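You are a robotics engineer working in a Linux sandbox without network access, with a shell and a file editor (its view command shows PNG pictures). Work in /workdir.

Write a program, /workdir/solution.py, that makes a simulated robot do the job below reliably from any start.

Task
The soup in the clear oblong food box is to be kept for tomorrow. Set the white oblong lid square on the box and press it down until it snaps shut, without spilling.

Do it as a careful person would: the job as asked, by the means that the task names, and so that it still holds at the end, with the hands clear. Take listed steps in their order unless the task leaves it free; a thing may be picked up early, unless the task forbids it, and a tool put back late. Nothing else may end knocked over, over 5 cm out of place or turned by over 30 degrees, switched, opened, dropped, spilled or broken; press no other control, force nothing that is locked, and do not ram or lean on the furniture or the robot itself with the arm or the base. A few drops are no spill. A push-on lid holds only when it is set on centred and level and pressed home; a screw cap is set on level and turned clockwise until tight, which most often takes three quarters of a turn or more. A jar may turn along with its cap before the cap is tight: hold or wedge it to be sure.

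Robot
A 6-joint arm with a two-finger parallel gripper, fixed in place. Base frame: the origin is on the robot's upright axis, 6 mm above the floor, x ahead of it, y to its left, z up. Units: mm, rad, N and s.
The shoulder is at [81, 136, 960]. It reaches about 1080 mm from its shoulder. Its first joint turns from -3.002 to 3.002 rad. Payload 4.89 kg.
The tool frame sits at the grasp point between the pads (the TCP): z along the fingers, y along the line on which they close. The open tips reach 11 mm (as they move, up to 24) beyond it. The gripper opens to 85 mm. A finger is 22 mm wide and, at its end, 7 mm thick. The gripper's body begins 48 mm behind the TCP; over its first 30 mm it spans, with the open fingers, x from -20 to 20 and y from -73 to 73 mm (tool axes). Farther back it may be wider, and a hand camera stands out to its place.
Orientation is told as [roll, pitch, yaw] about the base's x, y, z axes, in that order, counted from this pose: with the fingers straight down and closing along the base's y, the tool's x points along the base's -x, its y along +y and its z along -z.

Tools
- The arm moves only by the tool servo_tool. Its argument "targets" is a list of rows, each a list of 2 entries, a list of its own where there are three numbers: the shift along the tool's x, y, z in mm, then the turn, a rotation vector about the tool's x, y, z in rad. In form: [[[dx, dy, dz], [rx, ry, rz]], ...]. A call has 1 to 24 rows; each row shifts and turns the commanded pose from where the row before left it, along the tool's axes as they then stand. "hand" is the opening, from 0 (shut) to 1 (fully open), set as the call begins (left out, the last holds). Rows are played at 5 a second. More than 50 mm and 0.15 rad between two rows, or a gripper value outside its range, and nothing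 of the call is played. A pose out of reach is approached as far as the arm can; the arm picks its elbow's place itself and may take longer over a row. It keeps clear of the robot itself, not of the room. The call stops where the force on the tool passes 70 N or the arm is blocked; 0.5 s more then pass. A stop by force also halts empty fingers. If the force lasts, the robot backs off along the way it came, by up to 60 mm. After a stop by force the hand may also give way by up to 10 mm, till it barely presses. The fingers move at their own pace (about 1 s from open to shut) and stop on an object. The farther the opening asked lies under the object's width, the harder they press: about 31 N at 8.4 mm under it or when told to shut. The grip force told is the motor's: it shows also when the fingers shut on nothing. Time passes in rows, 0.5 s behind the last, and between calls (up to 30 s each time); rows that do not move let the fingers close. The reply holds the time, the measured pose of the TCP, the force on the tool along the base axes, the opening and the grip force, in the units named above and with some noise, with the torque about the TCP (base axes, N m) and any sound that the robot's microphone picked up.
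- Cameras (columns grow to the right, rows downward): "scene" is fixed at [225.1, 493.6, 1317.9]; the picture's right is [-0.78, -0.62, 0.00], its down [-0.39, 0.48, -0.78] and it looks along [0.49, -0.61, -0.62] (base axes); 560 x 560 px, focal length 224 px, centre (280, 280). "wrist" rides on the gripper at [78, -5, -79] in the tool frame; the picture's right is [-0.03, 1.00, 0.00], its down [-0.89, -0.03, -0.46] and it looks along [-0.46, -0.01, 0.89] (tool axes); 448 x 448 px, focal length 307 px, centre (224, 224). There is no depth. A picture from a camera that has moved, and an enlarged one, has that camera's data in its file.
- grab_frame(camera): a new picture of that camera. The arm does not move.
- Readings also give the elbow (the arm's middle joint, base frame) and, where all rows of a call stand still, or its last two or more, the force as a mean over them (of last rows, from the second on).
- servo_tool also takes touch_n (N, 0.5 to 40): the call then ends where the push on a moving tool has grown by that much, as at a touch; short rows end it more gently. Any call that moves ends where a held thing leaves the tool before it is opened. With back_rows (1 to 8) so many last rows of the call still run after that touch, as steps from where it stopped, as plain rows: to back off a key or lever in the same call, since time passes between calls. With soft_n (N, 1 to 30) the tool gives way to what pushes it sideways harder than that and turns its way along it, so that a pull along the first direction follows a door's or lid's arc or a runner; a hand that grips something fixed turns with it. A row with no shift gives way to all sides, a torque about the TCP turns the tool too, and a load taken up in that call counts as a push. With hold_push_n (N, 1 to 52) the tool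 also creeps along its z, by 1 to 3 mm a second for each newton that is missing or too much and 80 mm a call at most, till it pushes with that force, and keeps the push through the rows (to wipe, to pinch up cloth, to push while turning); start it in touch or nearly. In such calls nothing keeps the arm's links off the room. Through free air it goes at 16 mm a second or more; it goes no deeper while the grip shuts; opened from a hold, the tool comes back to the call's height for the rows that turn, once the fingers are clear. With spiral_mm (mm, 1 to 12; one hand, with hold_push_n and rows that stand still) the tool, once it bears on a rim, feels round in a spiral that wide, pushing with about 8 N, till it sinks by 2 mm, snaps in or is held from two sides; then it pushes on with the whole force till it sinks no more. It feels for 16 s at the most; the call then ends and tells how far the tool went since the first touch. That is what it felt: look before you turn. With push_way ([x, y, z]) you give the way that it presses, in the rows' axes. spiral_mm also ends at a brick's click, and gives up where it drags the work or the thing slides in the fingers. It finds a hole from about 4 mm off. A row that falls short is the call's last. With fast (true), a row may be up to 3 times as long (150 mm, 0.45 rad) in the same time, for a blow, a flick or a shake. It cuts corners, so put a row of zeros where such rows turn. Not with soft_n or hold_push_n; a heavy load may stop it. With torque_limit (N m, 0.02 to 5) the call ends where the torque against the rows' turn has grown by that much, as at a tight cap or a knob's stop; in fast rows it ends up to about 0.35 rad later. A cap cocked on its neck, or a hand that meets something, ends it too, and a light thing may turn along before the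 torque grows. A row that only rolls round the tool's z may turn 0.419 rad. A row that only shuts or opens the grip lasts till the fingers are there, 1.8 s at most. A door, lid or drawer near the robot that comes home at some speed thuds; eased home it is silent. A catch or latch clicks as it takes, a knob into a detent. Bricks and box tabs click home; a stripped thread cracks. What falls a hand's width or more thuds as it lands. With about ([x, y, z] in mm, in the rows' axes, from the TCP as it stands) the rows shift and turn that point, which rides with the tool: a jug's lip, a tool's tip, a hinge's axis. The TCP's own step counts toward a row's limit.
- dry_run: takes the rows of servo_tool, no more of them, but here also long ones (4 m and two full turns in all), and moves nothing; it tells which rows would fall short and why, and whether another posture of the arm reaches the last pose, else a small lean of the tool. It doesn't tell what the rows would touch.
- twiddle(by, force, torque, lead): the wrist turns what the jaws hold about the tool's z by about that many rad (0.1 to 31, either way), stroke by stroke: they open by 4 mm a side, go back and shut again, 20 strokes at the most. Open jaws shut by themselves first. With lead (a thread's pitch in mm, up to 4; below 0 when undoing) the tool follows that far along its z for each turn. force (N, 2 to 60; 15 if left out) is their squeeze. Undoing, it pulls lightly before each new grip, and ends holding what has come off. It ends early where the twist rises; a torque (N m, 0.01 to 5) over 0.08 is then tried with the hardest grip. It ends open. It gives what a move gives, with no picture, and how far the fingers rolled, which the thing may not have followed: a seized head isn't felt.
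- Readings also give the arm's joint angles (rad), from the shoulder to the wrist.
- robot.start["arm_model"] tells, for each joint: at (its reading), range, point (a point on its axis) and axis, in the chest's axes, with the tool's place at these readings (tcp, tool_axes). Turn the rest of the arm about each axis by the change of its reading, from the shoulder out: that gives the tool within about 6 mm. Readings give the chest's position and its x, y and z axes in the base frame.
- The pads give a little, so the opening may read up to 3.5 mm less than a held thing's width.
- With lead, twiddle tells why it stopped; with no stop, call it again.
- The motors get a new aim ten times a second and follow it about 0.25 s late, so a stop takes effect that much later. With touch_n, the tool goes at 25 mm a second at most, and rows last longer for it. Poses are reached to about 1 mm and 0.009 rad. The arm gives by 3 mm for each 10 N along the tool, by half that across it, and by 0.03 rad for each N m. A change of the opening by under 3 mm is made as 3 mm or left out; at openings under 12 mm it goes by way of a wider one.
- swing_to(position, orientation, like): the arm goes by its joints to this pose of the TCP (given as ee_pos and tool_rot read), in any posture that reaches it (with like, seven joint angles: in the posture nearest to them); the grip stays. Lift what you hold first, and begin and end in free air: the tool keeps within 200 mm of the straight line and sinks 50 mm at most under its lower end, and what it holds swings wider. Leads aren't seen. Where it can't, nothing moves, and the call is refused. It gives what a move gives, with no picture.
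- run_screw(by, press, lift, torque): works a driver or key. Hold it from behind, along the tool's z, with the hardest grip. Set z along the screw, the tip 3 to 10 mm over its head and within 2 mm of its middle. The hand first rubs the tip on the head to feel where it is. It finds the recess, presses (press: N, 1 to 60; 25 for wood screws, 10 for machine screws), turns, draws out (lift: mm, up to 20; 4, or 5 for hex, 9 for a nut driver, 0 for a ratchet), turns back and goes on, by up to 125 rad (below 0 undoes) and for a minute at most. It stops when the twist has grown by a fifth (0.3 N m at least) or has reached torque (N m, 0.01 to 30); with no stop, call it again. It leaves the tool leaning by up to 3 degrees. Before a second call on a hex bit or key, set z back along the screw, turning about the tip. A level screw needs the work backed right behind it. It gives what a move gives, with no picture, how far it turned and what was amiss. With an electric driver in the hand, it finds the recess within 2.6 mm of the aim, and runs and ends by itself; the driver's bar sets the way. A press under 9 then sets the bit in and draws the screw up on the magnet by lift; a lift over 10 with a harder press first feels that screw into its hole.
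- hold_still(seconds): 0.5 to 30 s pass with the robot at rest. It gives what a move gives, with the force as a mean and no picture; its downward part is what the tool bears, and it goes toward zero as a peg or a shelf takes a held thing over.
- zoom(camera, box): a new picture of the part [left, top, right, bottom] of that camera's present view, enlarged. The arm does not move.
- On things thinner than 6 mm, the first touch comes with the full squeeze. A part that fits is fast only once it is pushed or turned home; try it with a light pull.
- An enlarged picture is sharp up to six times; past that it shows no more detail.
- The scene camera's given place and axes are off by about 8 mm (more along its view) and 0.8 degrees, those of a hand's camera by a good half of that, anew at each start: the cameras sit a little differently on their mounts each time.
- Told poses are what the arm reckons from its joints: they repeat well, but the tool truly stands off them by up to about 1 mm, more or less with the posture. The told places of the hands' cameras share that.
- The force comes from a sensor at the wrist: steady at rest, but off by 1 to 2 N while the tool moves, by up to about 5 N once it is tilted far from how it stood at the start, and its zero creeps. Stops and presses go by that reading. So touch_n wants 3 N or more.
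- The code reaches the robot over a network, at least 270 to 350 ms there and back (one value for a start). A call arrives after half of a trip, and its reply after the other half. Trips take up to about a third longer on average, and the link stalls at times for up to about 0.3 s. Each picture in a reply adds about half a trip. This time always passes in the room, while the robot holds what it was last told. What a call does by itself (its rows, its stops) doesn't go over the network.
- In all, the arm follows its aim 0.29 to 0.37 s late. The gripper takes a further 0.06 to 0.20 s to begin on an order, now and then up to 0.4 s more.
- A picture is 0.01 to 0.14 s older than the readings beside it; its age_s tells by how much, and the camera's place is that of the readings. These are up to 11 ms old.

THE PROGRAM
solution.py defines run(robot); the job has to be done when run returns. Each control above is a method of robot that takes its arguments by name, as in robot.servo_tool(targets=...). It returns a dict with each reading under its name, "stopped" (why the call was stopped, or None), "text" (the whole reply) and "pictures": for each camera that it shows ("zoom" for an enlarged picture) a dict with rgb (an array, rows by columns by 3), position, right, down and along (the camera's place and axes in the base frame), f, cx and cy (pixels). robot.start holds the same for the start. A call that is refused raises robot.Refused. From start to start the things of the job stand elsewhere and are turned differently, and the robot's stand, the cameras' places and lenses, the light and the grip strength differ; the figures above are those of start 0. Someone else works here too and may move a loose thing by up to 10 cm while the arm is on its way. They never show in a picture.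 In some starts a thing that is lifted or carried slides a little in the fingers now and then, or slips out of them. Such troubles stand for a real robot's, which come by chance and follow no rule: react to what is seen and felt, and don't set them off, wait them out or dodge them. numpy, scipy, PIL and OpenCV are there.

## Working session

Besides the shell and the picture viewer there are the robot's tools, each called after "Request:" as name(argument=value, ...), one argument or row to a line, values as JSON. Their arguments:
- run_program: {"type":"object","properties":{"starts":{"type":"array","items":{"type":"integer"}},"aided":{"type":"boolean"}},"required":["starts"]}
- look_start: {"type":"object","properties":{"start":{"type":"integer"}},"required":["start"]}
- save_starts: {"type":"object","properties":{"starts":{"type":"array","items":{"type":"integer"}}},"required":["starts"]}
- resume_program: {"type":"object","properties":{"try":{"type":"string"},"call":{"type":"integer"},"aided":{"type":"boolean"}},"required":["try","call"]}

Start 0 reads:
t: 0.0
ee_pos: [556.9, 60.0, 1094.0]
tool_rot: [-0.002, 0.0, 0.0]
contact_force: [0.0, 0.0, 0.0]
torque: [0.0, 0.0, 0.0]
finger_gap: 85.2
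gripper_force: 0.1
joint angles: [-0.15, -0.016, 0.0, 1.712, 1.696, 1.573, -0.15]
elbow: [55.1, 8.1, 1385.0]
chest position: [0.1, -0.1, 960.1]
chest axes: [[1.0, 0.0, 0.0], [0.0, 1.0, 0.0], [0.0, 0.0, 1.0]]
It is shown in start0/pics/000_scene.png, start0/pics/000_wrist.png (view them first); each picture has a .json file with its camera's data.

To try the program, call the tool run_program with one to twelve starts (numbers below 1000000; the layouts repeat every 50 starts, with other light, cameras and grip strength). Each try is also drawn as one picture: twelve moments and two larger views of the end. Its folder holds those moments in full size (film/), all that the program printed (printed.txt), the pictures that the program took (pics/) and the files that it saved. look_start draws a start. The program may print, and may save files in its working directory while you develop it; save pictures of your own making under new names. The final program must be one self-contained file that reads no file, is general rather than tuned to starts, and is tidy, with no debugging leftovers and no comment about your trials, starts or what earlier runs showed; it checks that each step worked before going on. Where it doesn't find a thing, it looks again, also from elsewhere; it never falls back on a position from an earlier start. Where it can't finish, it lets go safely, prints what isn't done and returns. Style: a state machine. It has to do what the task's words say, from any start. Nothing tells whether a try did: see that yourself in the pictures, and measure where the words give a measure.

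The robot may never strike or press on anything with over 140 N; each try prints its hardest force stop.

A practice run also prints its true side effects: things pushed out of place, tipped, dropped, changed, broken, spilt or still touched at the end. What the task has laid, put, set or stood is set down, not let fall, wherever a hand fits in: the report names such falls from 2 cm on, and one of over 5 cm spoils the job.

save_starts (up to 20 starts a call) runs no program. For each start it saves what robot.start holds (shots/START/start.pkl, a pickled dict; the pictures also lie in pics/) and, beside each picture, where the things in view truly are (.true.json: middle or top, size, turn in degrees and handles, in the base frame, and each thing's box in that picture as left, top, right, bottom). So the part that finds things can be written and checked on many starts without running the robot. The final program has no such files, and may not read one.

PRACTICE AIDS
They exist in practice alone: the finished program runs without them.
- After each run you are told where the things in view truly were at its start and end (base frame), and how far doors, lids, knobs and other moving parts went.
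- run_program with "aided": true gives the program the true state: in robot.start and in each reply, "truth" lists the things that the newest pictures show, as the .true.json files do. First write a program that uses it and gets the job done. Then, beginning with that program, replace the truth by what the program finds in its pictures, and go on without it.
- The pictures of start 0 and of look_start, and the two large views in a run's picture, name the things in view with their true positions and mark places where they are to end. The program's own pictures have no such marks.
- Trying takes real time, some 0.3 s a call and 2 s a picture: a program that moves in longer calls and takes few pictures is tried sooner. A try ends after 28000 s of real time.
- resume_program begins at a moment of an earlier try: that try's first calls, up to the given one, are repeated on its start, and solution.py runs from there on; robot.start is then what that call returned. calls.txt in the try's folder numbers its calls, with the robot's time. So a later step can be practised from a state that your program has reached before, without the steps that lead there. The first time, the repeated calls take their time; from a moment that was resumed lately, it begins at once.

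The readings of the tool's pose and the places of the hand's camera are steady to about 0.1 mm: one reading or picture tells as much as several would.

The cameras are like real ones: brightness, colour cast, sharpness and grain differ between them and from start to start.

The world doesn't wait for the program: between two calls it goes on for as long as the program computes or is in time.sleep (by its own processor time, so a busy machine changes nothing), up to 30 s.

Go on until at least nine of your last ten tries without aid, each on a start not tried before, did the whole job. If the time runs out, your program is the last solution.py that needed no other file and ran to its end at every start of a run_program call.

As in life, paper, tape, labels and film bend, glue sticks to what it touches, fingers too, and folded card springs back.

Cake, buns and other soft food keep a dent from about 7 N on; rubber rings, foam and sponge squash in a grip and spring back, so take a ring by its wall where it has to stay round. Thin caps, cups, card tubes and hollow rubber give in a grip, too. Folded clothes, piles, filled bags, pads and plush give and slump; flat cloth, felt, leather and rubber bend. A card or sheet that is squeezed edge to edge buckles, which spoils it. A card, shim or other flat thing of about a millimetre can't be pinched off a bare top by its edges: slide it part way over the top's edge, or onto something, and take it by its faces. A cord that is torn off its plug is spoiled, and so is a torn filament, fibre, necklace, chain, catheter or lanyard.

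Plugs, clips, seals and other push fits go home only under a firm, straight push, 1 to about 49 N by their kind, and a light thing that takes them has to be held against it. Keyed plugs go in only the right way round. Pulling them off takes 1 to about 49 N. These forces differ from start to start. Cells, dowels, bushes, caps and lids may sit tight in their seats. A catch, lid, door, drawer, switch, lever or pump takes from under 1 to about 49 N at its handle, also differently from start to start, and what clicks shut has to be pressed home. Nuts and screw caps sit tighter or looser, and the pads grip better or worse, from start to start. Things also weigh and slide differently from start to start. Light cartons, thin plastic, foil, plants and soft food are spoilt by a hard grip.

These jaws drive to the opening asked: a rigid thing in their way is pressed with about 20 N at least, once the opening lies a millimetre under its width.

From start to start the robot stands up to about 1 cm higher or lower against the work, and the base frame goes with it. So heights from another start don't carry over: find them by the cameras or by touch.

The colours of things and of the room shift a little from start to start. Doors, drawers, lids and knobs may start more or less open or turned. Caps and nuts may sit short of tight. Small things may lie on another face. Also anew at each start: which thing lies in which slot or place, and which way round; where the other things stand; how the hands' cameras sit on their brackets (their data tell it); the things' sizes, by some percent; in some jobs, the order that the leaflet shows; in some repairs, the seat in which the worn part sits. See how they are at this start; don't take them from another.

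```bash
cd /workdir; ls -laR . | head -50; cat start0/pics/*.json; nproc; python3 -c "import cv2,scipy,numpy;print(cv2.__version__,scipy.__version__,numpy.__version__)"
```

```text
.:
total 16
drwxr-xr-x  4 agent agent 4096 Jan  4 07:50 .
drwxr-xr-x 22 root  root  4096 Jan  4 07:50 ..
drwxr-xr-x  2 agent agent 4096 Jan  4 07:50 pics
drwxr-xr-x  3 agent agent 4096 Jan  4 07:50 start0

./pics:
total 8
drwxr-xr-x 2 agent agent 4096 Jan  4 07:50 .
drwxr-xr-x 4 agent agent 4096 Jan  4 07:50 ..

./start0:
total 12
drwxr-xr-x 3 agent agent 4096 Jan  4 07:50 .
drwxr-xr-x 4 agent agent 4096 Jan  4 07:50 ..
drwxr-xr-x 2 agent agent 4096 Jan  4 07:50 pics

./start0/pics:
total 752
drwxr-xr-x 2 agent agent   4096 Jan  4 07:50 .
drwxr-xr-x 3 agent agent   4096 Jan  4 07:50 ..
-rw-r--r-- 1 agent agent    197 Jan  1  1970 000_scene.json
-rw-r--r-- 1 agent agent 494419 Jan  1  1970 000_scene.png
-rw-r--r-- 1 agent agent    194 Jan  1  1970 000_wrist.json
-rw-r--r-- 1 agent agent 254016 Jan  1  1970 000_wrist.png
{"position": [225.1, 493.6, 1317.9], "right": [-0.7807, -0.6249, 0.0], "down": [-0.3872, 0.4838, -0.7849], "along": [0.4905, -0.6128, -0.6196], "f": 224.2, "cx": 280.0, "cy": 280.0, "age_s": 0.049}{"position": [479.3, 54.2, 1171.5], "right": [0.0329, 0.9994, 0.0022], "down": [0.8889, -0.0303, 0.4572], "along": [0.457, -0.0131, -0.8894], "f": 306.9, "cx": 224.0, "cy": 224.0, "age_s": 0.05}2
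4.12.0 1.16.1 2.3.5
```

View /workdir/start0/pics/000_scene.png

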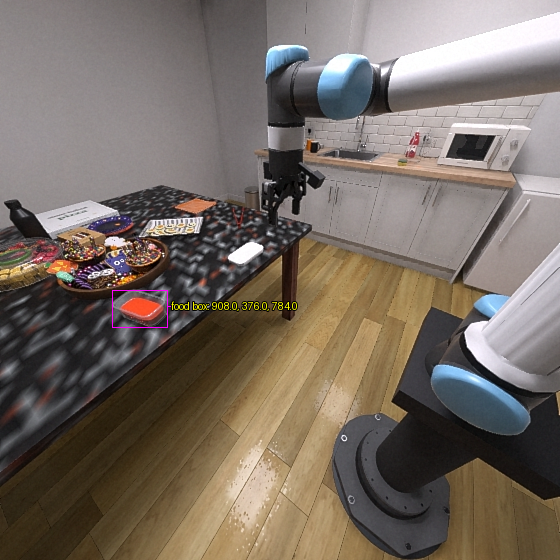

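View /workdir/start0/pics/000_wrist.png

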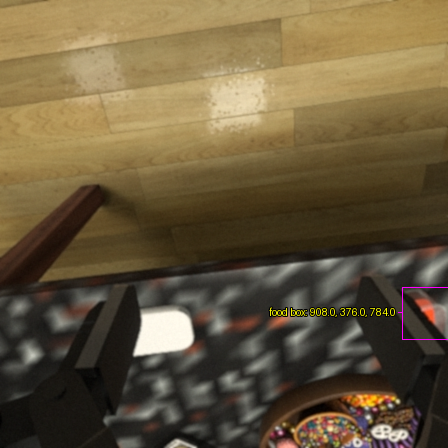

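Request:
save_starts(
  starts=[0,1,2,3,4,5,6,7,8,9,10,11,12,13,14,15,16,17,18,19],
)

```text
shots/0: start.pkl, pics/000_scene.true.json, pics/000_wrist.true.json
shots/1: start.pkl, pics/000_scene.true.json, pics/000_wrist.true.json
shots/2: start.pkl, pics/000_scene.true.json, pics/000_wrist.true.json
shots/3: start.pkl, pics/000_scene.true.json, pics/000_wrist.true.json
shots/4: start.pkl, pics/000_scene.true.json, pics/000_wrist.true.json
shots/5: start.pkl, pics/000_scene.true.json, pics/000_wrist.true.json
shots/6: start.pkl, pics/000_scene.true.json, pics/000_wrist.true.json
shots/7: start.pkl, pics/000_scene.true.json, pics/000_wrist.true.json
shots/8: start.pkl, pics/000_scene.true.json, pics/000_wrist.true.json
shots/9: start.pkl, pics/000_scene.true.json, pics/000_wrist.true.json
shots/10: start.pkl, pics/000_scene.true.json, pics/000_wrist.true.json
shots/11: start.pkl, pics/000_scene.true.json, pics/000_wrist.true.json
shots/12: start.pkl, pics/000_scene.true.json, pics/000_wrist.true.json
shots/13: start.pkl, pics/000_scene.true.json, pics/000_wrist.true.json
shots/14: start.pkl, pics/000_scene.true.json, pics/000_wrist.true.json
shots/15: start.pkl, pics/000_scene.true.json, pics/000_wrist.true.json
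shots/16: start.pkl, pics/000_scene.true.json, pics/000_wrist.true.json
shots/17: start.pkl, pics/000_scene.true.json, pics/000_wrist.true.json
shots/18: start.pkl, pics/000_scene.true.json, pics/000_wrist.true.json
shots/19: start.pkl, pics/000_scene.true.json, pics/000_wrist.true.json
```

```bash
cd /workdir; ls -R shots/0; cat shots/0/pics/*.true.json; python3 -c "
import pickle
d=pickle.load(open('shots/0/start.pkl','rb'))
for k,v in d.items():
    if k!='pictures': print(k,v)
print({k:list(v) for k,v in d['pictures'].items()})
"
```

```text
shots/0:
pics
start.pkl

shots/0/pics:
000_scene.json
000_scene.png
000_scene.true.json
000_wrist.json
000_wrist.png
000_wrist.true.json
{"time_s": 0.0, "things": [{"name": "food box", "centre": [908.0, 376.0, 784.0], "size": [162.0, 90.0, 61.0], "yaw": -163.0, "tilt": 0, "foot_top_z": [754.0, 814.0], "box": [112, 290, 167, 327]}]}{"time_s": 0.0, "things": [{"name": "food box", "centre": [908.0, 376.0, 784.0], "size": [162.0, 90.0, 61.0], "yaw": -163.0, "tilt": 0, "foot_top_z": [754.0, 814.0], "box": [402, 287, 448, 339]}]}stopped None
text t: 0.0
ee_pos: [556.9, 60.0, 1094.0]
tool_rot: [-0.002, 0.0, 0.0]
contact_force: [0.0, 0.0, 0.0]
torque: [0.0, 0.0, 0.0]
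finger_gap: 85.2
gripper_force: 0.1
joint angles: [-0.15, -0.016, 0.0, 1.712, 1.696, 1.573, -0.15]
elbow: [55.1, 8.1, 1385.0]
chest position: [0.1, -0.1, 960.1]
chest axes: [[1.0, 0.0, 0.0], [0.0, 1.0, 0.0], [0.0, 0.0, 1.0]]
t 0.0
ee_pos [556.9, 60.0, 1094.0]
tool_rot [-0.002, 0.0, 0.0]
contact_force [0.0, 0.0, 0.0]
torque [0.0, 0.0, 0.0]
finger_gap 85.2
gripper_force 0.1
joint angles [-0.15, -0.016, 0.0, 1.712, 1.696, 1.573, -0.15]
elbow [55.1, 8.1, 1385.0]
chest position [0.1, -0.1, 960.1]
chest axes [[1.0, 0.0, 0.0], [0.0, 1.0, 0.0], [0.0, 0.0, 1.0]]
arm_model {'at': [-0.15027, -0.01553, 0.0, 1.71164, 1.69594, 1.57237, -0.14992], 'range': [[-2.96706, 2.96706], [-1.65806, 1.95477], [0.0, 0.0], [0.03491, 2.86234], [-1.15192, 4.76475], [-2.96706, 2.96706], [-3.05433, 3.05433]], 'point': [[60.0, 0.0, 0.0], [80.7, 136.4, 0.0], [80.7, 136.4, 0.0], [54.5, 7.9, 424.9], [439.1, -50.3, 375.9], [458.1, 75.3, 375.9], [556.9, 60.1, 275.9]], 'axis': [[0.0, 0.0, 1.0], [0.1497, 0.9887, 0.0], [0.0, 0.0, 0.0], [0.1497, 0.9887, 0.0], [-0.1497, -0.9887, 0.0], [-0.9887, 0.1497, 0.0002], [-0.0004, -0.0015, -1.0]], 'slides': [False, False, False, False, False, False, False], 'tcp': [556.9, 59.9, 133.9], 'tool_axes': [[-1.0, 0.0004, 0.0004], [0.0004, 1.0, -0.0015], [-0.0004, -0.0015, -1.0]]}
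{'scene': ['position', 'right', 'down', 'along', 'f', 'cx', 'cy', 'age_s', 'rgb'], 'wrist': ['position', 'right', 'down', 'along', 'f', 'cx', 'cy', 'age_s', 'rgb']}
```

Request:
save_starts(
  starts=[20,21,22,23,24,25,26,27,28,29],
)

```text
shots/20: start.pkl, pics/000_scene.true.json, pics/000_wrist.true.json
shots/21: start.pkl, pics/000_scene.true.json, pics/000_wrist.true.json
shots/22: start.pkl, pics/000_scene.true.json, pics/000_wrist.true.json
shots/23: start.pkl, pics/000_scene.true.json, pics/000_wrist.true.json
shots/24: start.pkl, pics/000_scene.true.json, pics/000_wrist.true.json
shots/25: start.pkl, pics/000_scene.true.json, pics/000_wrist.true.json
shots/26: start.pkl, pics/000_scene.true.json, pics/000_wrist.true.json
shots/27: start.pkl, pics/000_scene.true.json, pics/000_wrist.true.json
shots/28: start.pkl, pics/000_scene.true.json, pics/000_wrist.true.json
shots/29: start.pkl, pics/000_scene.true.json, pics/000_wrist.true.json
```

```bash
cd /workdir; cat > ov.py <<'E'
import pickle,json,numpy as np,cv2,sys
from PIL import Image
for s in range(20):
    d=pickle.load(open(f'shots/{s}/start.pkl','rb'))
    print(s,d['ee_pos'],d['tool_rot'],d['chest position'],d['pictures']['scene']['position'],d['pictures']['scene']['f'],d['pictures']['wrist']['f'])
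    for t in json.load(open(f'shots/{s}/pics/000_scene.true.json'))['things']: print('   ',t)
for cam in ['scene','wrist']:
  for k in range(2):
    ims=[pickle.load(open(f'shots/{s}/start.pkl','rb'))['pictures'][cam]['rgb'] for s in range(k*9+1,k*9+10)]
    Image.fromarray(np.vstack([np.hstack(ims[i*3:i*3+3]) for i in range(3)])).save(f'pics/ov_{cam}{k}.png')
E
python3 ov.py
```

```text
0 [556.9, 60.0, 1094.0] [-0.002, 0.0, 0.0] [0.1, -0.1, 960.1] [ 225.1  493.6 1317.9] 224.2 306.9
    {'name': 'food box', 'centre': [908.0, 376.0, 784.0], 'size': [162.0, 90.0, 61.0], 'yaw': -163.0, 'tilt': 0, 'foot_top_z': [754.0, 814.0], 'box': [112, 290, 167, 327]}
1 [531.8, -332.7, 1031.0] [0.0, 0.0, 0.0] [0.0, 0.0, 960.0] [ 405.8  492.7 1321.7] 249.1 264.0
    {'name': 'food box', 'centre': [886.0, 95.0, 786.0], 'size': [162.0, 90.0, 61.0], 'yaw': -10.0, 'tilt': 0, 'foot_top_z': [756.0, 816.0], 'box': [215, 321, 263, 367]}
2 [554.1, -174.8, 1076.2] [0.0, -0.002, 0.0] [-0.0, 0.0, 960.1] [ 227.7  493.9 1329.4] 285.0 293.8
    {'name': 'food box', 'centre': [994.0, 293.0, 793.0], 'size': [162.0, 90.0, 61.0], 'yaw': -83.0, 'tilt': 0, 'foot_top_z': [762.0, 823.0], 'box': [142, 341, 201, 387]}
3 [560.3, -3.6, 1071.4] [0.0, 0.0, 0.0] [-0.0, -0.0, 959.9] [ 407.5 -494.5 1476.1] 234.9 286.3
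    {'name': 'food box', 'centre': [970.0, 306.0, 780.0], 'size': [162.0, 90.0, 61.0], 'yaw': 93.0, 'tilt': 0, 'foot_top_z': [750.0, 811.0], 'box': [202, 301, 235, 326]}
4 [512.9, -202.4, 1067.4] [0.0, 0.0, 0.0] [0.1, 0.1, 960.1] [ 222.7  492.1 1485.7] 225.1 268.8
    {'name': 'food box', 'centre': [931.0, 113.0, 791.0], 'size': [162.0, 90.0, 61.0], 'yaw': -145.0, 'tilt': 0, 'foot_top_z': [761.0, 822.0], 'box': [116, 319, 165, 350]}
5 [426.0, -238.6, 1091.9] [0.0, -0.002, 0.0] [-0.0, -0.0, 960.0] [ 227.1  642.9 1323.6] 219.0 258.5
    {'name': 'food box', 'centre': [925.0, 171.0, 786.0], 'size': [162.0, 90.0, 61.0], 'yaw': 76.0, 'tilt': 0, 'foot_top_z': [756.0, 817.0], 'box': [219, 328, 259, 355]}
6 [478.9, 244.8, 1104.8] [-0.002, 0.0, 0.0] [0.1, -0.1, 960.0] [ 402.9 -641.9 1324. ] 270.4 252.8
    {'name': 'food box', 'centre': [828.0, -66.0, 790.0], 'size': [162.0, 90.0, 61.0], 'yaw': 165.0, 'tilt': 0, 'foot_top_z': [759.0, 820.0], 'box': [316, 278, 370, 309]}
7 [534.3, 292.4, 1030.6] [0.0, -0.002, 0.0] [0.0, -0.1, 959.9] [ 403.2  644.4 1331.7] 245.9 275.7
    {'name': 'food box', 'centre': [872.0, 412.0, 799.0], 'size': [162.0, 90.0, 61.0], 'yaw': -58.0, 'tilt': 0, 'foot_top_z': [769.0, 830.0], 'box': [149, 247, 195, 302]}
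8 [339.4, -281.8, 1055.8] [-0.001, -0.002, -0.002] [-0.0, 0.1, 960.0] [  56.6  642.7 1334.8] 251.2 258.9
    {'name': 'food box', 'centre': [875.0, -22.0, 798.0], 'size': [162.0, 90.0, 61.0], 'yaw': 111.0, 'tilt': 0, 'foot_top_z': [768.0, 828.0], 'box': [232, 297, 261, 324]}
9 [432.1, -265.4, 1082.8] [0.0, 0.0, 0.0] [-0.1, -0.1, 959.8] [  53.8  640.3 1487.6] 214.8 293.0
    {'name': 'food box', 'centre': [913.0, -62.0, 788.0], 'size': [162.0, 90.0, 61.0], 'yaw': -144.0, 'tilt': 0, 'foot_top_z': [758.0, 818.0], 'box': [149, 387, 187, 412]}
10 [514.8, -158.7, 1085.0] [0.0, 0.001, 0.0] [0.0, -0.1, 959.8] [ 224.9  642.1 1322.6] 290.7 247.3
    {'name': 'food box', 'centre': [912.0, 125.0, 787.0], 'size': [162.0, 90.0, 61.0], 'yaw': 40.0, 'tilt': 0, 'foot_top_z': [757.0, 817.0], 'box': [152, 290, 205, 320]}
    {'name': 'lid', 'centre': [838.0, -162.0, 770.0], 'size': [170.0, 98.0, 17.0], 'yaw': -37.0, 'tilt': 3, 'foot_top_z': [757.0, 784.0], 'box': [235, 268, 267, 295]}
11 [548.0, 324.5, 1053.0] [0.0, -0.002, 0.002] [0.0, -0.1, 960.0] [  60.3  499.3 1331.9] 211.6 299.6
    {'name': 'food box', 'centre': [829.0, 181.0, 793.0], 'size': [162.0, 90.0, 61.0], 'yaw': -15.0, 'tilt': 0, 'foot_top_z': [763.0, 824.0], 'box': [333, 351, 359, 386]}
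12 [343.0, 289.2, 1068.5] [-0.002, 0.001, -0.002] [-0.1, 0.2, 960.0] [ 225.6 -491.4 1319.9] 273.2 297.7
    {'name': 'food box', 'centre': [902.0, 138.0, 781.0], 'size': [162.0, 90.0, 61.0], 'yaw': 44.0, 'tilt': 0, 'foot_top_z': [751.0, 812.0], 'box': [323, 354, 350, 392]}
13 [404.7, 166.8, 1031.9] [0.0, 0.0, 0.0] [-0.0, 0.1, 960.0] [  57.3 -492.9 1324.5] 242.7 295.9
    {'name': 'food box', 'centre': [930.0, 96.0, 786.0], 'size': [162.0, 90.0, 61.0], 'yaw': 87.0, 'tilt': 0, 'foot_top_z': [756.0, 817.0], 'box': [300, 329, 335, 355]}
14 [552.1, -94.9, 1093.4] [0.0, 0.0, 0.002] [-0.1, -0.1, 960.0] [  58.6  495.5 1328.8] 255.7 306.8
    {'name': 'food box', 'centre': [907.0, 134.0, 792.0], 'size': [162.0, 90.0, 61.0], 'yaw': 147.0, 'tilt': 0, 'foot_top_z': [762.0, 822.0], 'box': [248, 307, 274, 338]}
15 [528.5, 188.0, 1010.3] [0.0, -0.002, 0.0] [-0.0, 0.1, 960.0] [ 226.7  647.9 1326. ] 218.6 272.5
    {'name': 'food box', 'centre': [830.0, 137.0, 793.0], 'size': [162.0, 90.0, 61.0], 'yaw': 119.0, 'tilt': 0, 'foot_top_z': [763.0, 823.0], 'box': [338, 217, 375, 251]}
16 [550.5, -105.5, 1094.5] [0.0, 0.0, 0.0] [0.1, -0.0, 960.1] [ 224.1  641.6 1323.3] 236.3 272.9
    {'name': 'food box', 'centre': [806.0, 212.0, 788.0], 'size': [162.0, 90.0, 61.0], 'yaw': 127.0, 'tilt': 0, 'foot_top_z': [757.0, 818.0], 'box': [159, 310, 194, 354]}
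    {'name': 'lid', 'centre': [838.0, -115.0, 771.0], 'size': [170.0, 98.0, 17.0], 'yaw': -147.0, 'tilt': 3, 'foot_top_z': [757.0, 784.0], 'box': [210, 282, 248, 299]}
17 [425.3, 400.8, 1099.3] [0.0, -0.002, 0.0] [0.0, -0.0, 960.0] [  56.6 -642.2 1332.3] 286.3 281.4
    {'name': 'food box', 'centre': [844.0, 194.0, 794.0], 'size': [162.0, 90.0, 61.0], 'yaw': 137.0, 'tilt': 0, 'foot_top_z': [764.0, 824.0], 'box': [275, 329, 313, 350]}
18 [460.5, 438.0, 1028.9] [0.0, 0.0, 0.0] [0.1, -0.1, 960.0] [ 403.  -640.7 1331.1] 289.9 271.8
    {'name': 'food box', 'centre': [944.0, 152.0, 794.0], 'size': [162.0, 90.0, 61.0], 'yaw': 3.0, 'tilt': 0, 'foot_top_z': [764.0, 824.0], 'box': [330, 315, 377, 345]}
19 [605.6, -167.6, 1006.4] [0.0, 0.0, 0.0] [0.1, 0.0, 959.8] [ 405.7  643.6 1316.5] 261.1 257.5
    {'name': 'food box', 'centre': [908.0, 232.0, 782.0], 'size': [162.0, 90.0, 61.0], 'yaw': -69.0, 'tilt': 0, 'foot_top_z': [752.0, 812.0], 'box': [223, 272, 268, 318]}
    {'name': 'lid', 'centre': [833.0, -145.0, 765.0], 'size': [170.0, 98.0, 17.0], 'yaw': -112.0, 'tilt': 3, 'foot_top_z': [752.0, 779.0], 'box': [310, 249, 355, 273]}
```

View /workdir/pics/ov_scene0.png

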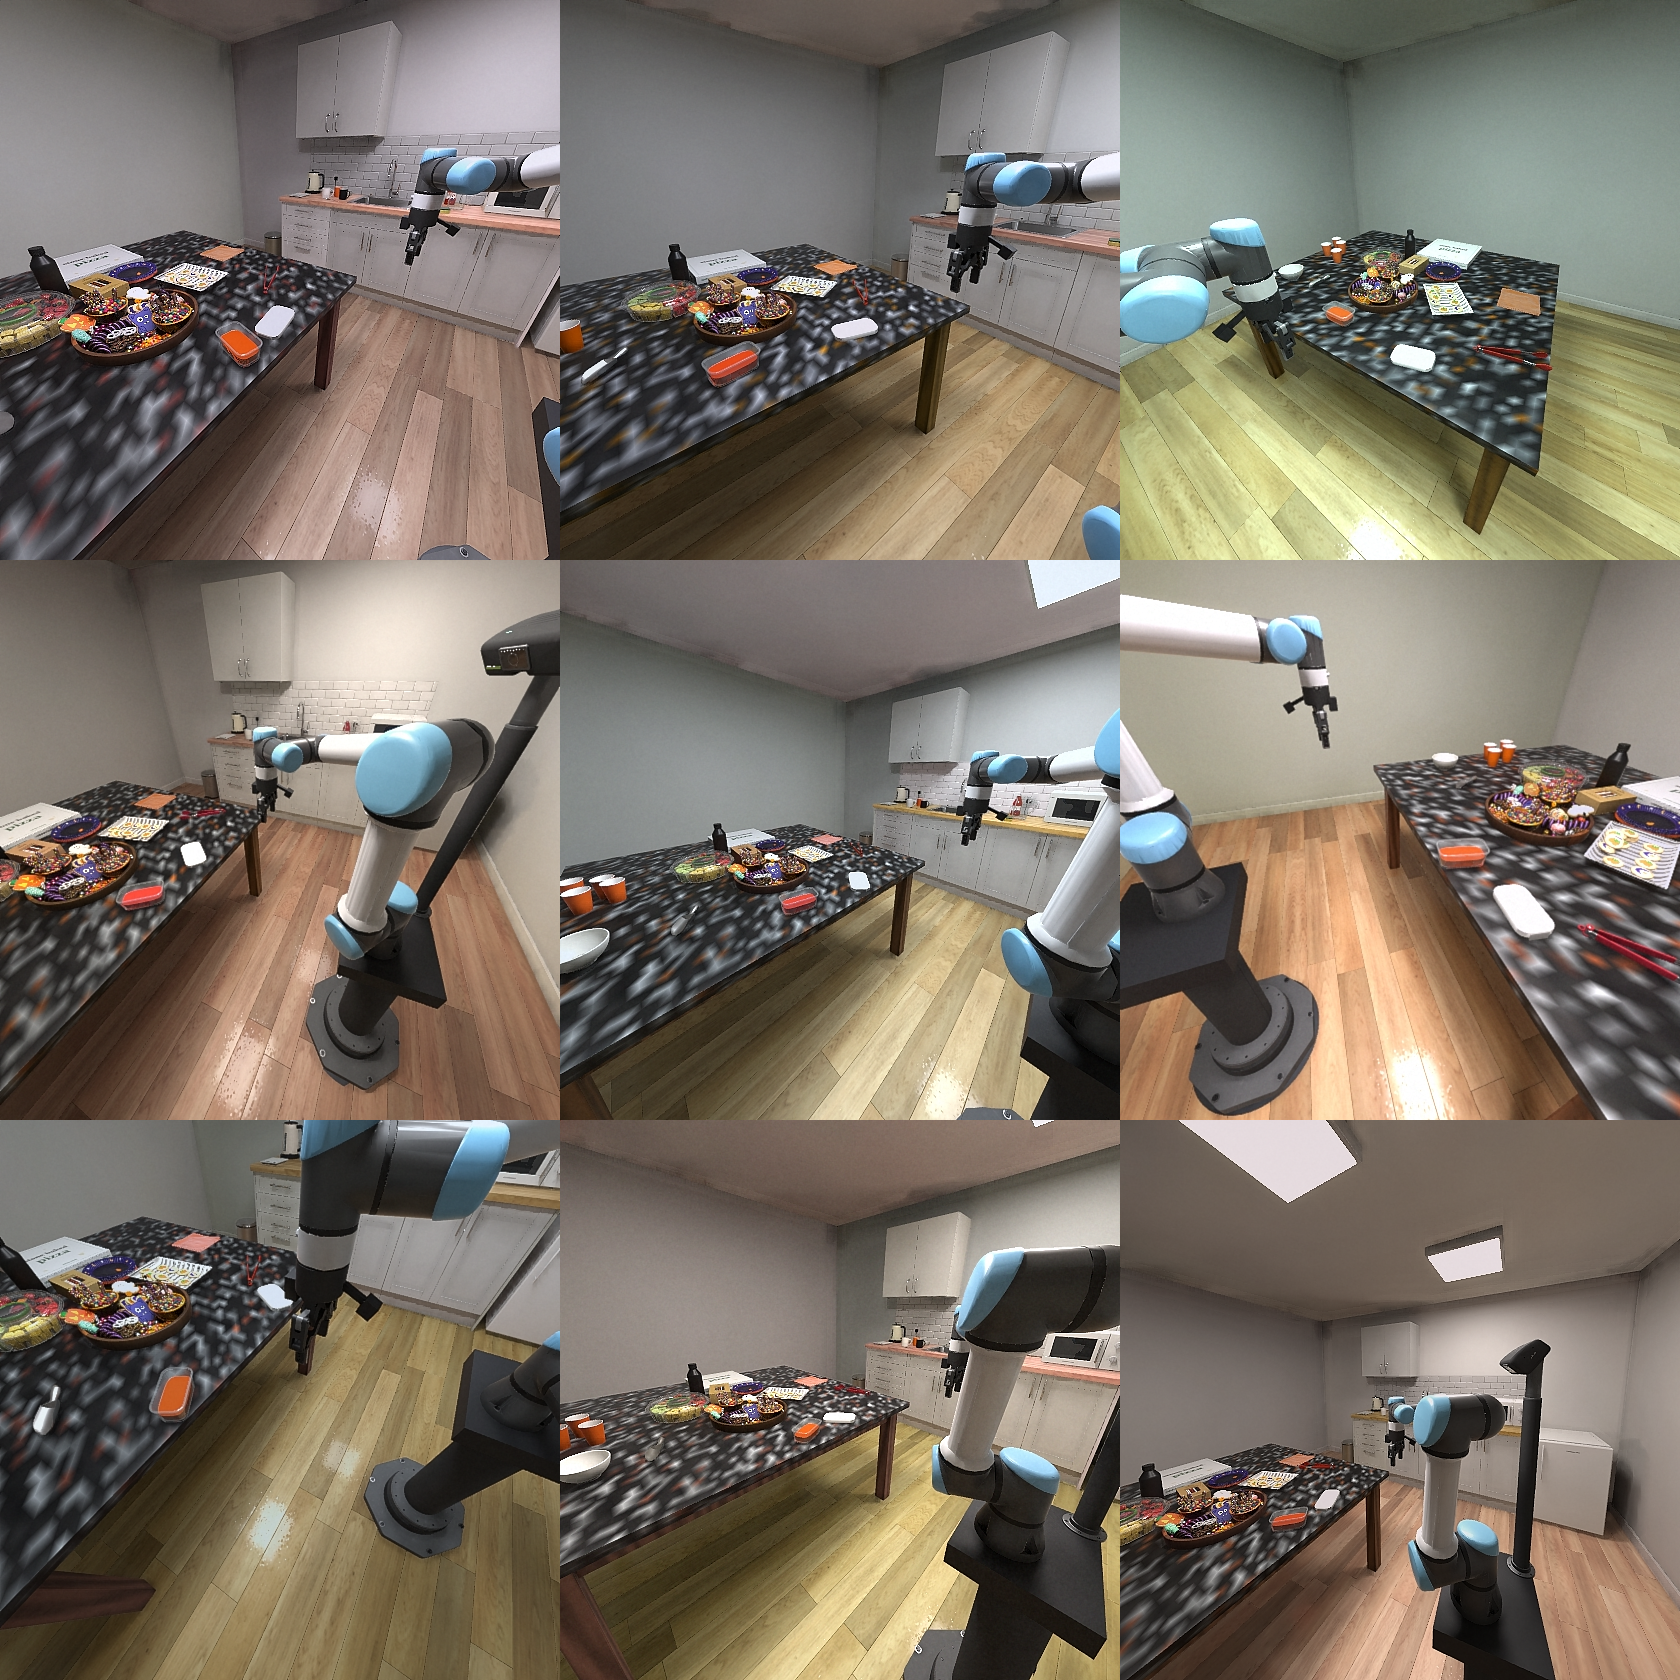

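```bash
cd /workdir; cat > solution.py <<'E'
import numpy as np, pickle
from scipy.spatial.transform import Rotation as Rot
R0=np.diag([-1.,1,-1])
def pose(r): return np.array(r['ee_pos'],float), Rot.from_euler('xyz',r['tool_rot']).as_matrix()@R0
def run(robot):
    st={'r':robot.start}
    print(robot.start.get('truth'))
    def go(p,R,**k):
        p0,Ra=pose(st['r'])
        rv=Rot.from_matrix(Ra.T@R).as_rotvec(); d=np.array(p)-p0
        n=int(max(1,np.ceil(np.linalg.norm(d)/45),np.ceil(np.linalg.norm(rv)/.14)))
        rows=[]
        for i in range(n):
            Ri=Ra@Rot.from_rotvec(rv*i/n).as_matrix()
            rows.append([(Ri.T@d/n).tolist(),(rv/n).tolist()])
        rows+=[[[0,0,0],[0,0,0]]]
        for i in range(0,len(rows),24):
            st['r']=robot.servo_tool(targets=rows[i:i+24],**k)
        print(st['r']['text'],list(st['r']['pictures']),st['r'].get('truth'))
    r=robot.zoom(camera='scene',box=[290,220,380,310]); print(r['text'],r.get('truth'))
    r=robot.zoom(camera='scene',box=[200,250,290,340])
    def Rr(r,p,y): return Rot.from_euler('xyz',[r,p,y]).as_matrix()@R0
    go([790,-145,880],Rr(0,0,0))
    robot.grab_frame(camera='wrist')
    go([740,-145,850],Rr(0,-.6,0))
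    robot.grab_frame(camera='wrist')
    go([790,-145,950],Rr(0,0,0))
    go([870,232,930],Rr(0,0,0))
    robot.grab_frame(camera='wrist')
    go([790,232,880],Rr(0,-.6,0))
    robot.grab_frame(camera='wrist')
E
```

```text
(no output)
```

Request:
run_program(
  starts=[19],
  aided=true,
)

```text
start 19: the program ran to its end; ended at 16 s after 11 calls; force stops 0; side effects: none; picture: runs/003_start19/film.png
truly, at the start (base frame, mm): food box middle [908.0, 232.0, 782.0], turned -69.0 degrees; lid middle [833.0, -145.0, 765.0], turned -112.0 degrees
truly, at the end (base frame, mm): food box middle [908.0, 232.0, 782.0], turned -69.0 degrees; chocolate bean middle [1031.0, 170.0, 774.0], turned -103.0 degrees; candy corn middle [1036.0, 197.0, 773.0], turned -112.0 degrees; candy corn middle [1042.0, 221.0, 770.0], turned -158.0 degrees; candy corn middle [1047.0, 256.0, 775.0], turned -113.0 degrees; candy corn middle [1048.0, 212.0, 773.0], turned -175.0 degrees; candy corn middle [1051.0, 244.0, 772.0], turned 109.0 degrees; candy corn middle [1049.0, 173.0, 770.0], turned -1.0 degrees; candy corn middle [1048.0, 191.0, 767.0], turned -107.0 degrees; candy corn middle [1046.0, 160.0, 771.0], turned 2.0 degrees; candy corn middle [1056.0, 189.0, 773.0], turned 41.0 degrees; candy corn middle [1062.0, 208.0, 774.0], turned -111.0 degrees; candy corn middle [1065.0, 232.0, 770.0], turned 50.0 degrees; chocolate pretzel rod middle [1066.0, 154.0, 811.0], turned -101.0 degrees; foil-wrapped chocolate middle [1064.0, 256.0, 769.0], turned -91.0 degrees; candy corn middle [1063.0, 232.0, 763.0], turned -130.0 degrees
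86, 2.929, 1.653, 0.127]
elbow: [314.0, 47.1, 1298.0]
joints allow a turn about the tool's z of: [2.793, -3.142]
chest position: [0.1, 0.0, 959.8]
chest axes: [[1.0, 0.0, 0.0], [0.0, 1.0, 0.0], [0.0, 0.0, 1.0]] [] [{'name': 'food box', 'centre': [908.0, 232.0, 782.0], 'size': [162.0, 90.0, 61.0], 'yaw': -69.0, 'tilt': 0, 'foot_top_z': [752.0, 812.0]}, {'name': 'chocolate bean', 'centre': [1031.0, 170.0, 774.0], 'size': [14.0, 14.0, 7.0], 'yaw': -103.0, 'tilt': 23, 'foot_top_z': [767.0, 781.0]}, {'name': 'candy corn', 'centre': [1036.0, 197.0, 773.0], 'size': [24.0, 14.0, 8.0], 'yaw': -112.0, 'tilt': 17, 'foot_top_z': [767.0, 780.0]}, {'name': 'candy corn', 'centre': [1040.0, 239.0, 776.0], 'size': [24.0, 14.0, 8.0], 'yaw': 115.0, 'tilt': 40, 'foot_top_z': [764.0, 788.0]}, {'name': 'candy corn', 'centre': [1042.0, 221.0, 770.0], 'size': [24.0, 14.0, 8.0], 'yaw': -158.0, 'tilt': 11, 'foot_top_z': [765.0, 776.0]}, {'name': 'candy corn', 'centre': [1047.0, 256.0, 775.0], 'size': [24.0, 14.0, 8.0], 'yaw': -113.0, 'tilt': 21, 'foot_top_z': [767.0, 784.0]}, {'name': 'candy corn', 'centre': [1048.0, 212.0, 773.0], 'size': [24.0, 14.0, 8.0], 'yaw': -175.0, 'tilt': 26, 'foot_top_z': [763.0, 783.0]}, {'name': 'candy corn', 'centre': [1051.0, 244.0, 772.0], 'size': [24.0, 14.0, 8.0], 'yaw': 109.0, 'tilt': 85, 'foot_top_z': [763.0, 782.0]}, {'name': 'candy corn', 'centre': [1049.0, 173.0, 770.0], 'size': [24.0, 14.0, 8.0], 'yaw': -1.0, 'tilt': 8, 'foot_top_z': [764.0, 775.0]}, {'name': 'candy corn', 'centre': [1048.0, 191.0, 767.0], 'size': [24.0, 14.0, 8.0], 'yaw': -107.0, 'tilt': 31, 'foot_top_z': [757.0, 777.0]}, {'name': 'candy corn', 'centre': [1046.0, 160.0, 771.0], 'size': [24.0, 14.0, 8.0], 'yaw': 2.0, 'tilt': 9, 'foot_top_z': [765.0, 777.0]}, {'name': 'candy corn', 'centre':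 [1056.0, 189.0, 773.0], 'size': [24.0, 14.0, 8.0], 'yaw': 41.0, 'tilt': 36, 'foot_top_z': [765.0, 782.0]}, {'name': 'candy corn', 'centre': [1062.0, 208.0, 774.0], 'size': [24.0, 14.0, 8.0], 'yaw': -111.0, 'tilt': 54, 'foot_top_z': [765.0, 783.0]}, {'name': 'candy corn', 'centre': [1065.0, 232.0, 770.0], 'size': [24.0, 14.0, 8.0], 'yaw': 50.0, 'tilt': 6, 'foot_top_z': [764.0, 775.0]}, {'name': 'chocolate pretzel rod', 'centre': [1066.0, 154.0, 811.0], 'size': [17.0, 17.0, 105.0], 'yaw': -101.0, 'tilt': 33, 'foot_top_z': [761.0, 861.0]}, {'name': 'foil-wrapped chocolate', 'centre': [1064.0, 256.0, 769.0], 'size': [19.0, 19.0, 18.0], 'yaw': -91.0, 'tilt': 110, 'foot_top_z': [754.0, 785.0]}]
```

```bash
cd /workdir; ls -R runs/003_start19; cat runs/003_start19/calls.txt; cut -c1-250 runs/003_start19/printed.txt
```

```text
runs/003_start19:
calls.txt
film
film.png
pics
printed.txt
solution.py

runs/003_start19/film:
00_0s.png
01_0s.png
02_6s.png
03_6s.png
04_6s.png
05_6s.png
06_12s.png
07_12s.png
08_12s.png
09_12s.png
10_16s.png
11_16s.png

runs/003_start19/pics:
000_scene.json
000_scene.png
000_wrist.json
000_wrist.png
001_zoom.json
001_zoom.png
002_zoom.json
002_zoom.png
004_wrist.json
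004_wrist.png
007_wrist.json
007_wrist.png
011_wrist.json
011_wrist.png
013_wrist.json
013_wrist.png
1 0.2 s zoom
2 0.8 s zoom
3 3.3 s servo_tool
4 3.8 s grab_frame
5 6.3 s servo_tool
6 6.7 s grab_frame
7 9.2 s servo_tool
8 12.2 s servo_tool
9 12.6 s grab_frame
10 15.1 s servo_tool
11 15.4 s grab_frame
[{'name': 'food box', 'centre': [908.0, 232.0, 782.0], 'size': [162.0, 90.0, 61.0], 'yaw': -69.0, 'tilt': 0, 'foot_top_z': [752.0, 812.0]}, {'name': 'lid', 'centre': [833.0, -145.0, 765.0], 'size': [170.0, 98.0, 17.0], 'yaw': -112.0, 'tilt': 3, 'foot
6.22 times; it has an f, cx and cy of its own [{'name': 'food box', 'centre': [908.0, 232.0, 782.0], 'size': [162.0, 90.0, 61.0], 'yaw': -69.0, 'tilt': 0, 'foot_top_z': [752.0, 812.0]}, {'name': 'lid', 'centre': [833.0, -145.0, 765.0], 'size': [170.0
t: 3.3
ee_pos: [790.0, -144.9, 879.7]
tool_rot: [0.0, 0.0, 0.0]
contact_force: [-0.4, 0.0, 0.5]
torque: [-0.04, -0.06, -0.01]
finger_gap: 85.1
gripper_force: 0.1
joint angles: [-0.377, 0.705, 0.0, 1.292, 1.997, 1.571, -0.377]
elbow: [319.1, -94.9, 1283.9]
joints allow a turn about the tool's z of: [3.316, -2.618]
chest position: [0.1, 0.0, 959.8]
chest axes: [[1.0, 0.0, 0.0], [0.0, 1.0, 0.0], [0.0, 0.0, 1.0]] [] [{'name': 'food box', 'centre': [908.0, 232.0, 782.0], 'size': [162.0, 90.0, 61.0], 'yaw': -69.0, 'tilt': 0, 'foot_top_z': [752.0, 812.0]}, {'name': 'lid', 'centre': [833.0, -145.0, 7
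t: 6.3
ee_pos: [740.5, -144.8, 850.5]
tool_rot: [0.002, -0.6, -0.002]
contact_force: [3.0, 2.6, -0.2]
torque: [-0.31, 0.36, -0.17]
finger_gap: 85.1
gripper_force: 0.1
joint angles: [-0.501, 0.576, 0.0, 1.941, 3.058, 1.297, -0.422]
elbow: [266.0, -104.9, 1317.0]
joints allow a turn about the tool's z of: [3.491, -2.618]
chest position: [0.1, 0.0, 959.8]
chest axes: [[1.0, 0.0, 0.0], [0.0, 1.0, 0.0], [0.0, 0.0, 1.0]] [] [{'name': 'food box', 'centre': [908.0, 232.0, 782.0], 'size': [162.0, 90.0, 61.0], 'yaw': -69.0, 'tilt': 0, 'foot_top_z': [752.0, 812.0]}, {'name': 'lid', 'centre': [833.0, -145.0, 7
t: 9.2
ee_pos: [789.1, -144.6, 950.0]
tool_rot: [0.0, -0.004, -0.002]
contact_force: [-0.1, 0.0, 0.0]
torque: [-0.02, 0.01, -0.03]
finger_gap: 85.1
gripper_force: 0.0
joint angles: [-0.377, 0.639, 0.0, 1.213, 1.857, 1.569, -0.375]
elbow: [297.8, -87.1, 1300.9]
joints allow a turn about the tool's z of: [3.316, -2.618]
chest position: [0.1, 0.0, 959.8]
chest axes: [[1.0, 0.0, 0.0], [0.0, 1.0, 0.0], [0.0, 0.0, 1.0]] [] [{'name': 'food box', 'centre': [908.0, 232.0, 782.0], 'size': [162.0, 90.0, 61.0], 'yaw': -69.0, 'tilt': 0, 'foot_top_z': [752.0, 812.0]}, {'name': 'lid', 'centre': [833.0, -145.0, 7
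t: 12.2
ee_pos: [869.3, 231.9, 928.3]
tool_rot: [-0.005, 0.002, -0.002]
contact_force: [0.0, -0.2, 0.5]
torque: [0.02, -0.02, 0.0]
finger_gap: 85.1
gripper_force: 0.0
joint angles: [0.12, 0.935, 0.0, 0.74, 1.674, 1.576, 0.124]
elbow: [399.0, 48.0, 1212.1]
joints allow a turn about the tool's z of: [2.793, -3.142]
chest position: [0.1, 0.0, 959.8]
chest axes: [[1.0, 0.0002, 0.0], [-0.0002, 1.0, 0.0], [0.0, 0.0, 1.0]] [] [{'name': 'food box', 'centre': [908.0, 232.0, 782.0], 'size': [162.0, 90.0, 61.0], 'yaw': -69.0, 'tilt': 0, 'foot_top_z': [752.0, 812.0]}, {'name': 'candy corn', 'centre': [10
t: 15.1
ee_pos: [790.2, 231.4, 880.8]
tool_rot: [0.004, -0.595, 0.003]
contact_force: [3.5, 2.6, 0.0]
torque: [-0.29, 0.42, -0.18]
finger_gap: 85.1
gripper_force: 0.1
joint angles: [0.157, 0.653, 0.0, 1.686, 2.929, 1.653, 0.127]
elbow: [314.0, 47.1, 1298.0]
joints allow a turn about the tool's z of: [2.793, -3.142]
chest position: [0.1, 0.0, 959.8]
chest axes: [[1.0, 0.0, 0.0], [0.0, 1.0, 0.0], [0.0, 0.0, 1.0]] [] [{'name': 'food box', 'centre': [908.0, 232.0, 782.0], 'size': [162.0, 90.0, 61.0], 'yaw': -69.0, 'tilt': 0, 'foot_top_z': [752.0, 812.0]}, {'name': 'chocolate bean', 'centre': [1031.
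```

View /workdir/runs/003_start19/film.png

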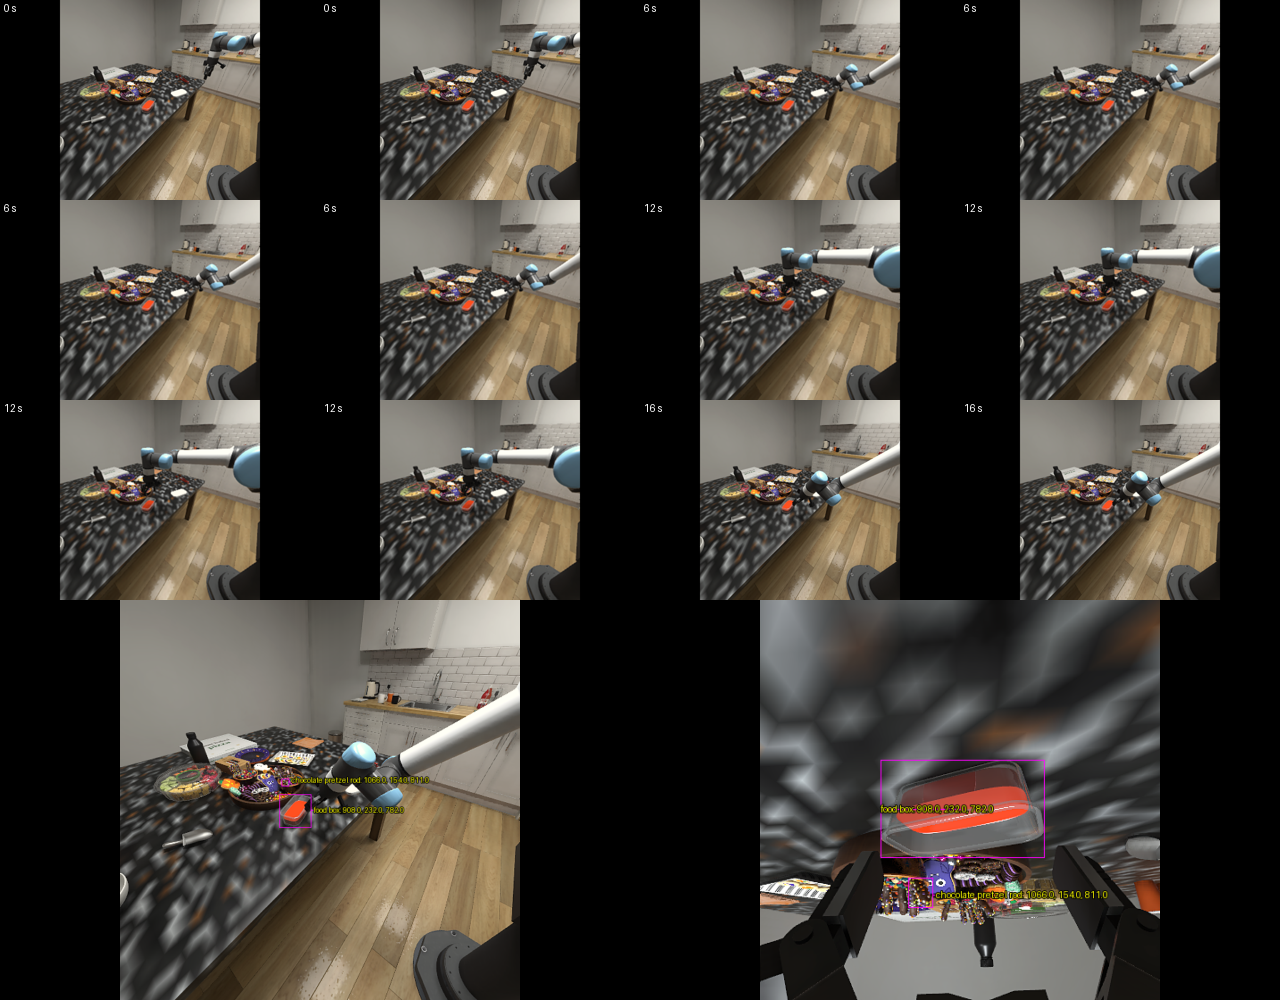

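```bash
cd /workdir; cat > mont.py <<'E'
import sys,numpy as np
from PIL import Image,ImageDraw
out=sys.argv[1]; n=int(sys.argv[2]); sz=int(sys.argv[3]); fs=sys.argv[4:]
W=Image.new('RGB',(n*sz,((len(fs)+n-1)//n)*sz))
for i,f in enumerate(fs):
    im=Image.open(f).convert('RGB').resize((sz,sz),Image.LANCZOS); ImageDraw.Draw(im).text((3,3),f[-40:],fill=(0,255,0)); W.paste(im,((i%n)*sz,(i//n)*sz))
W.save(out)
E
python3 mont.py pics/m.png 3 600 runs/003_start19/pics/0{01,02,04,07,11,13}*.png
```

```text
(no output)
```

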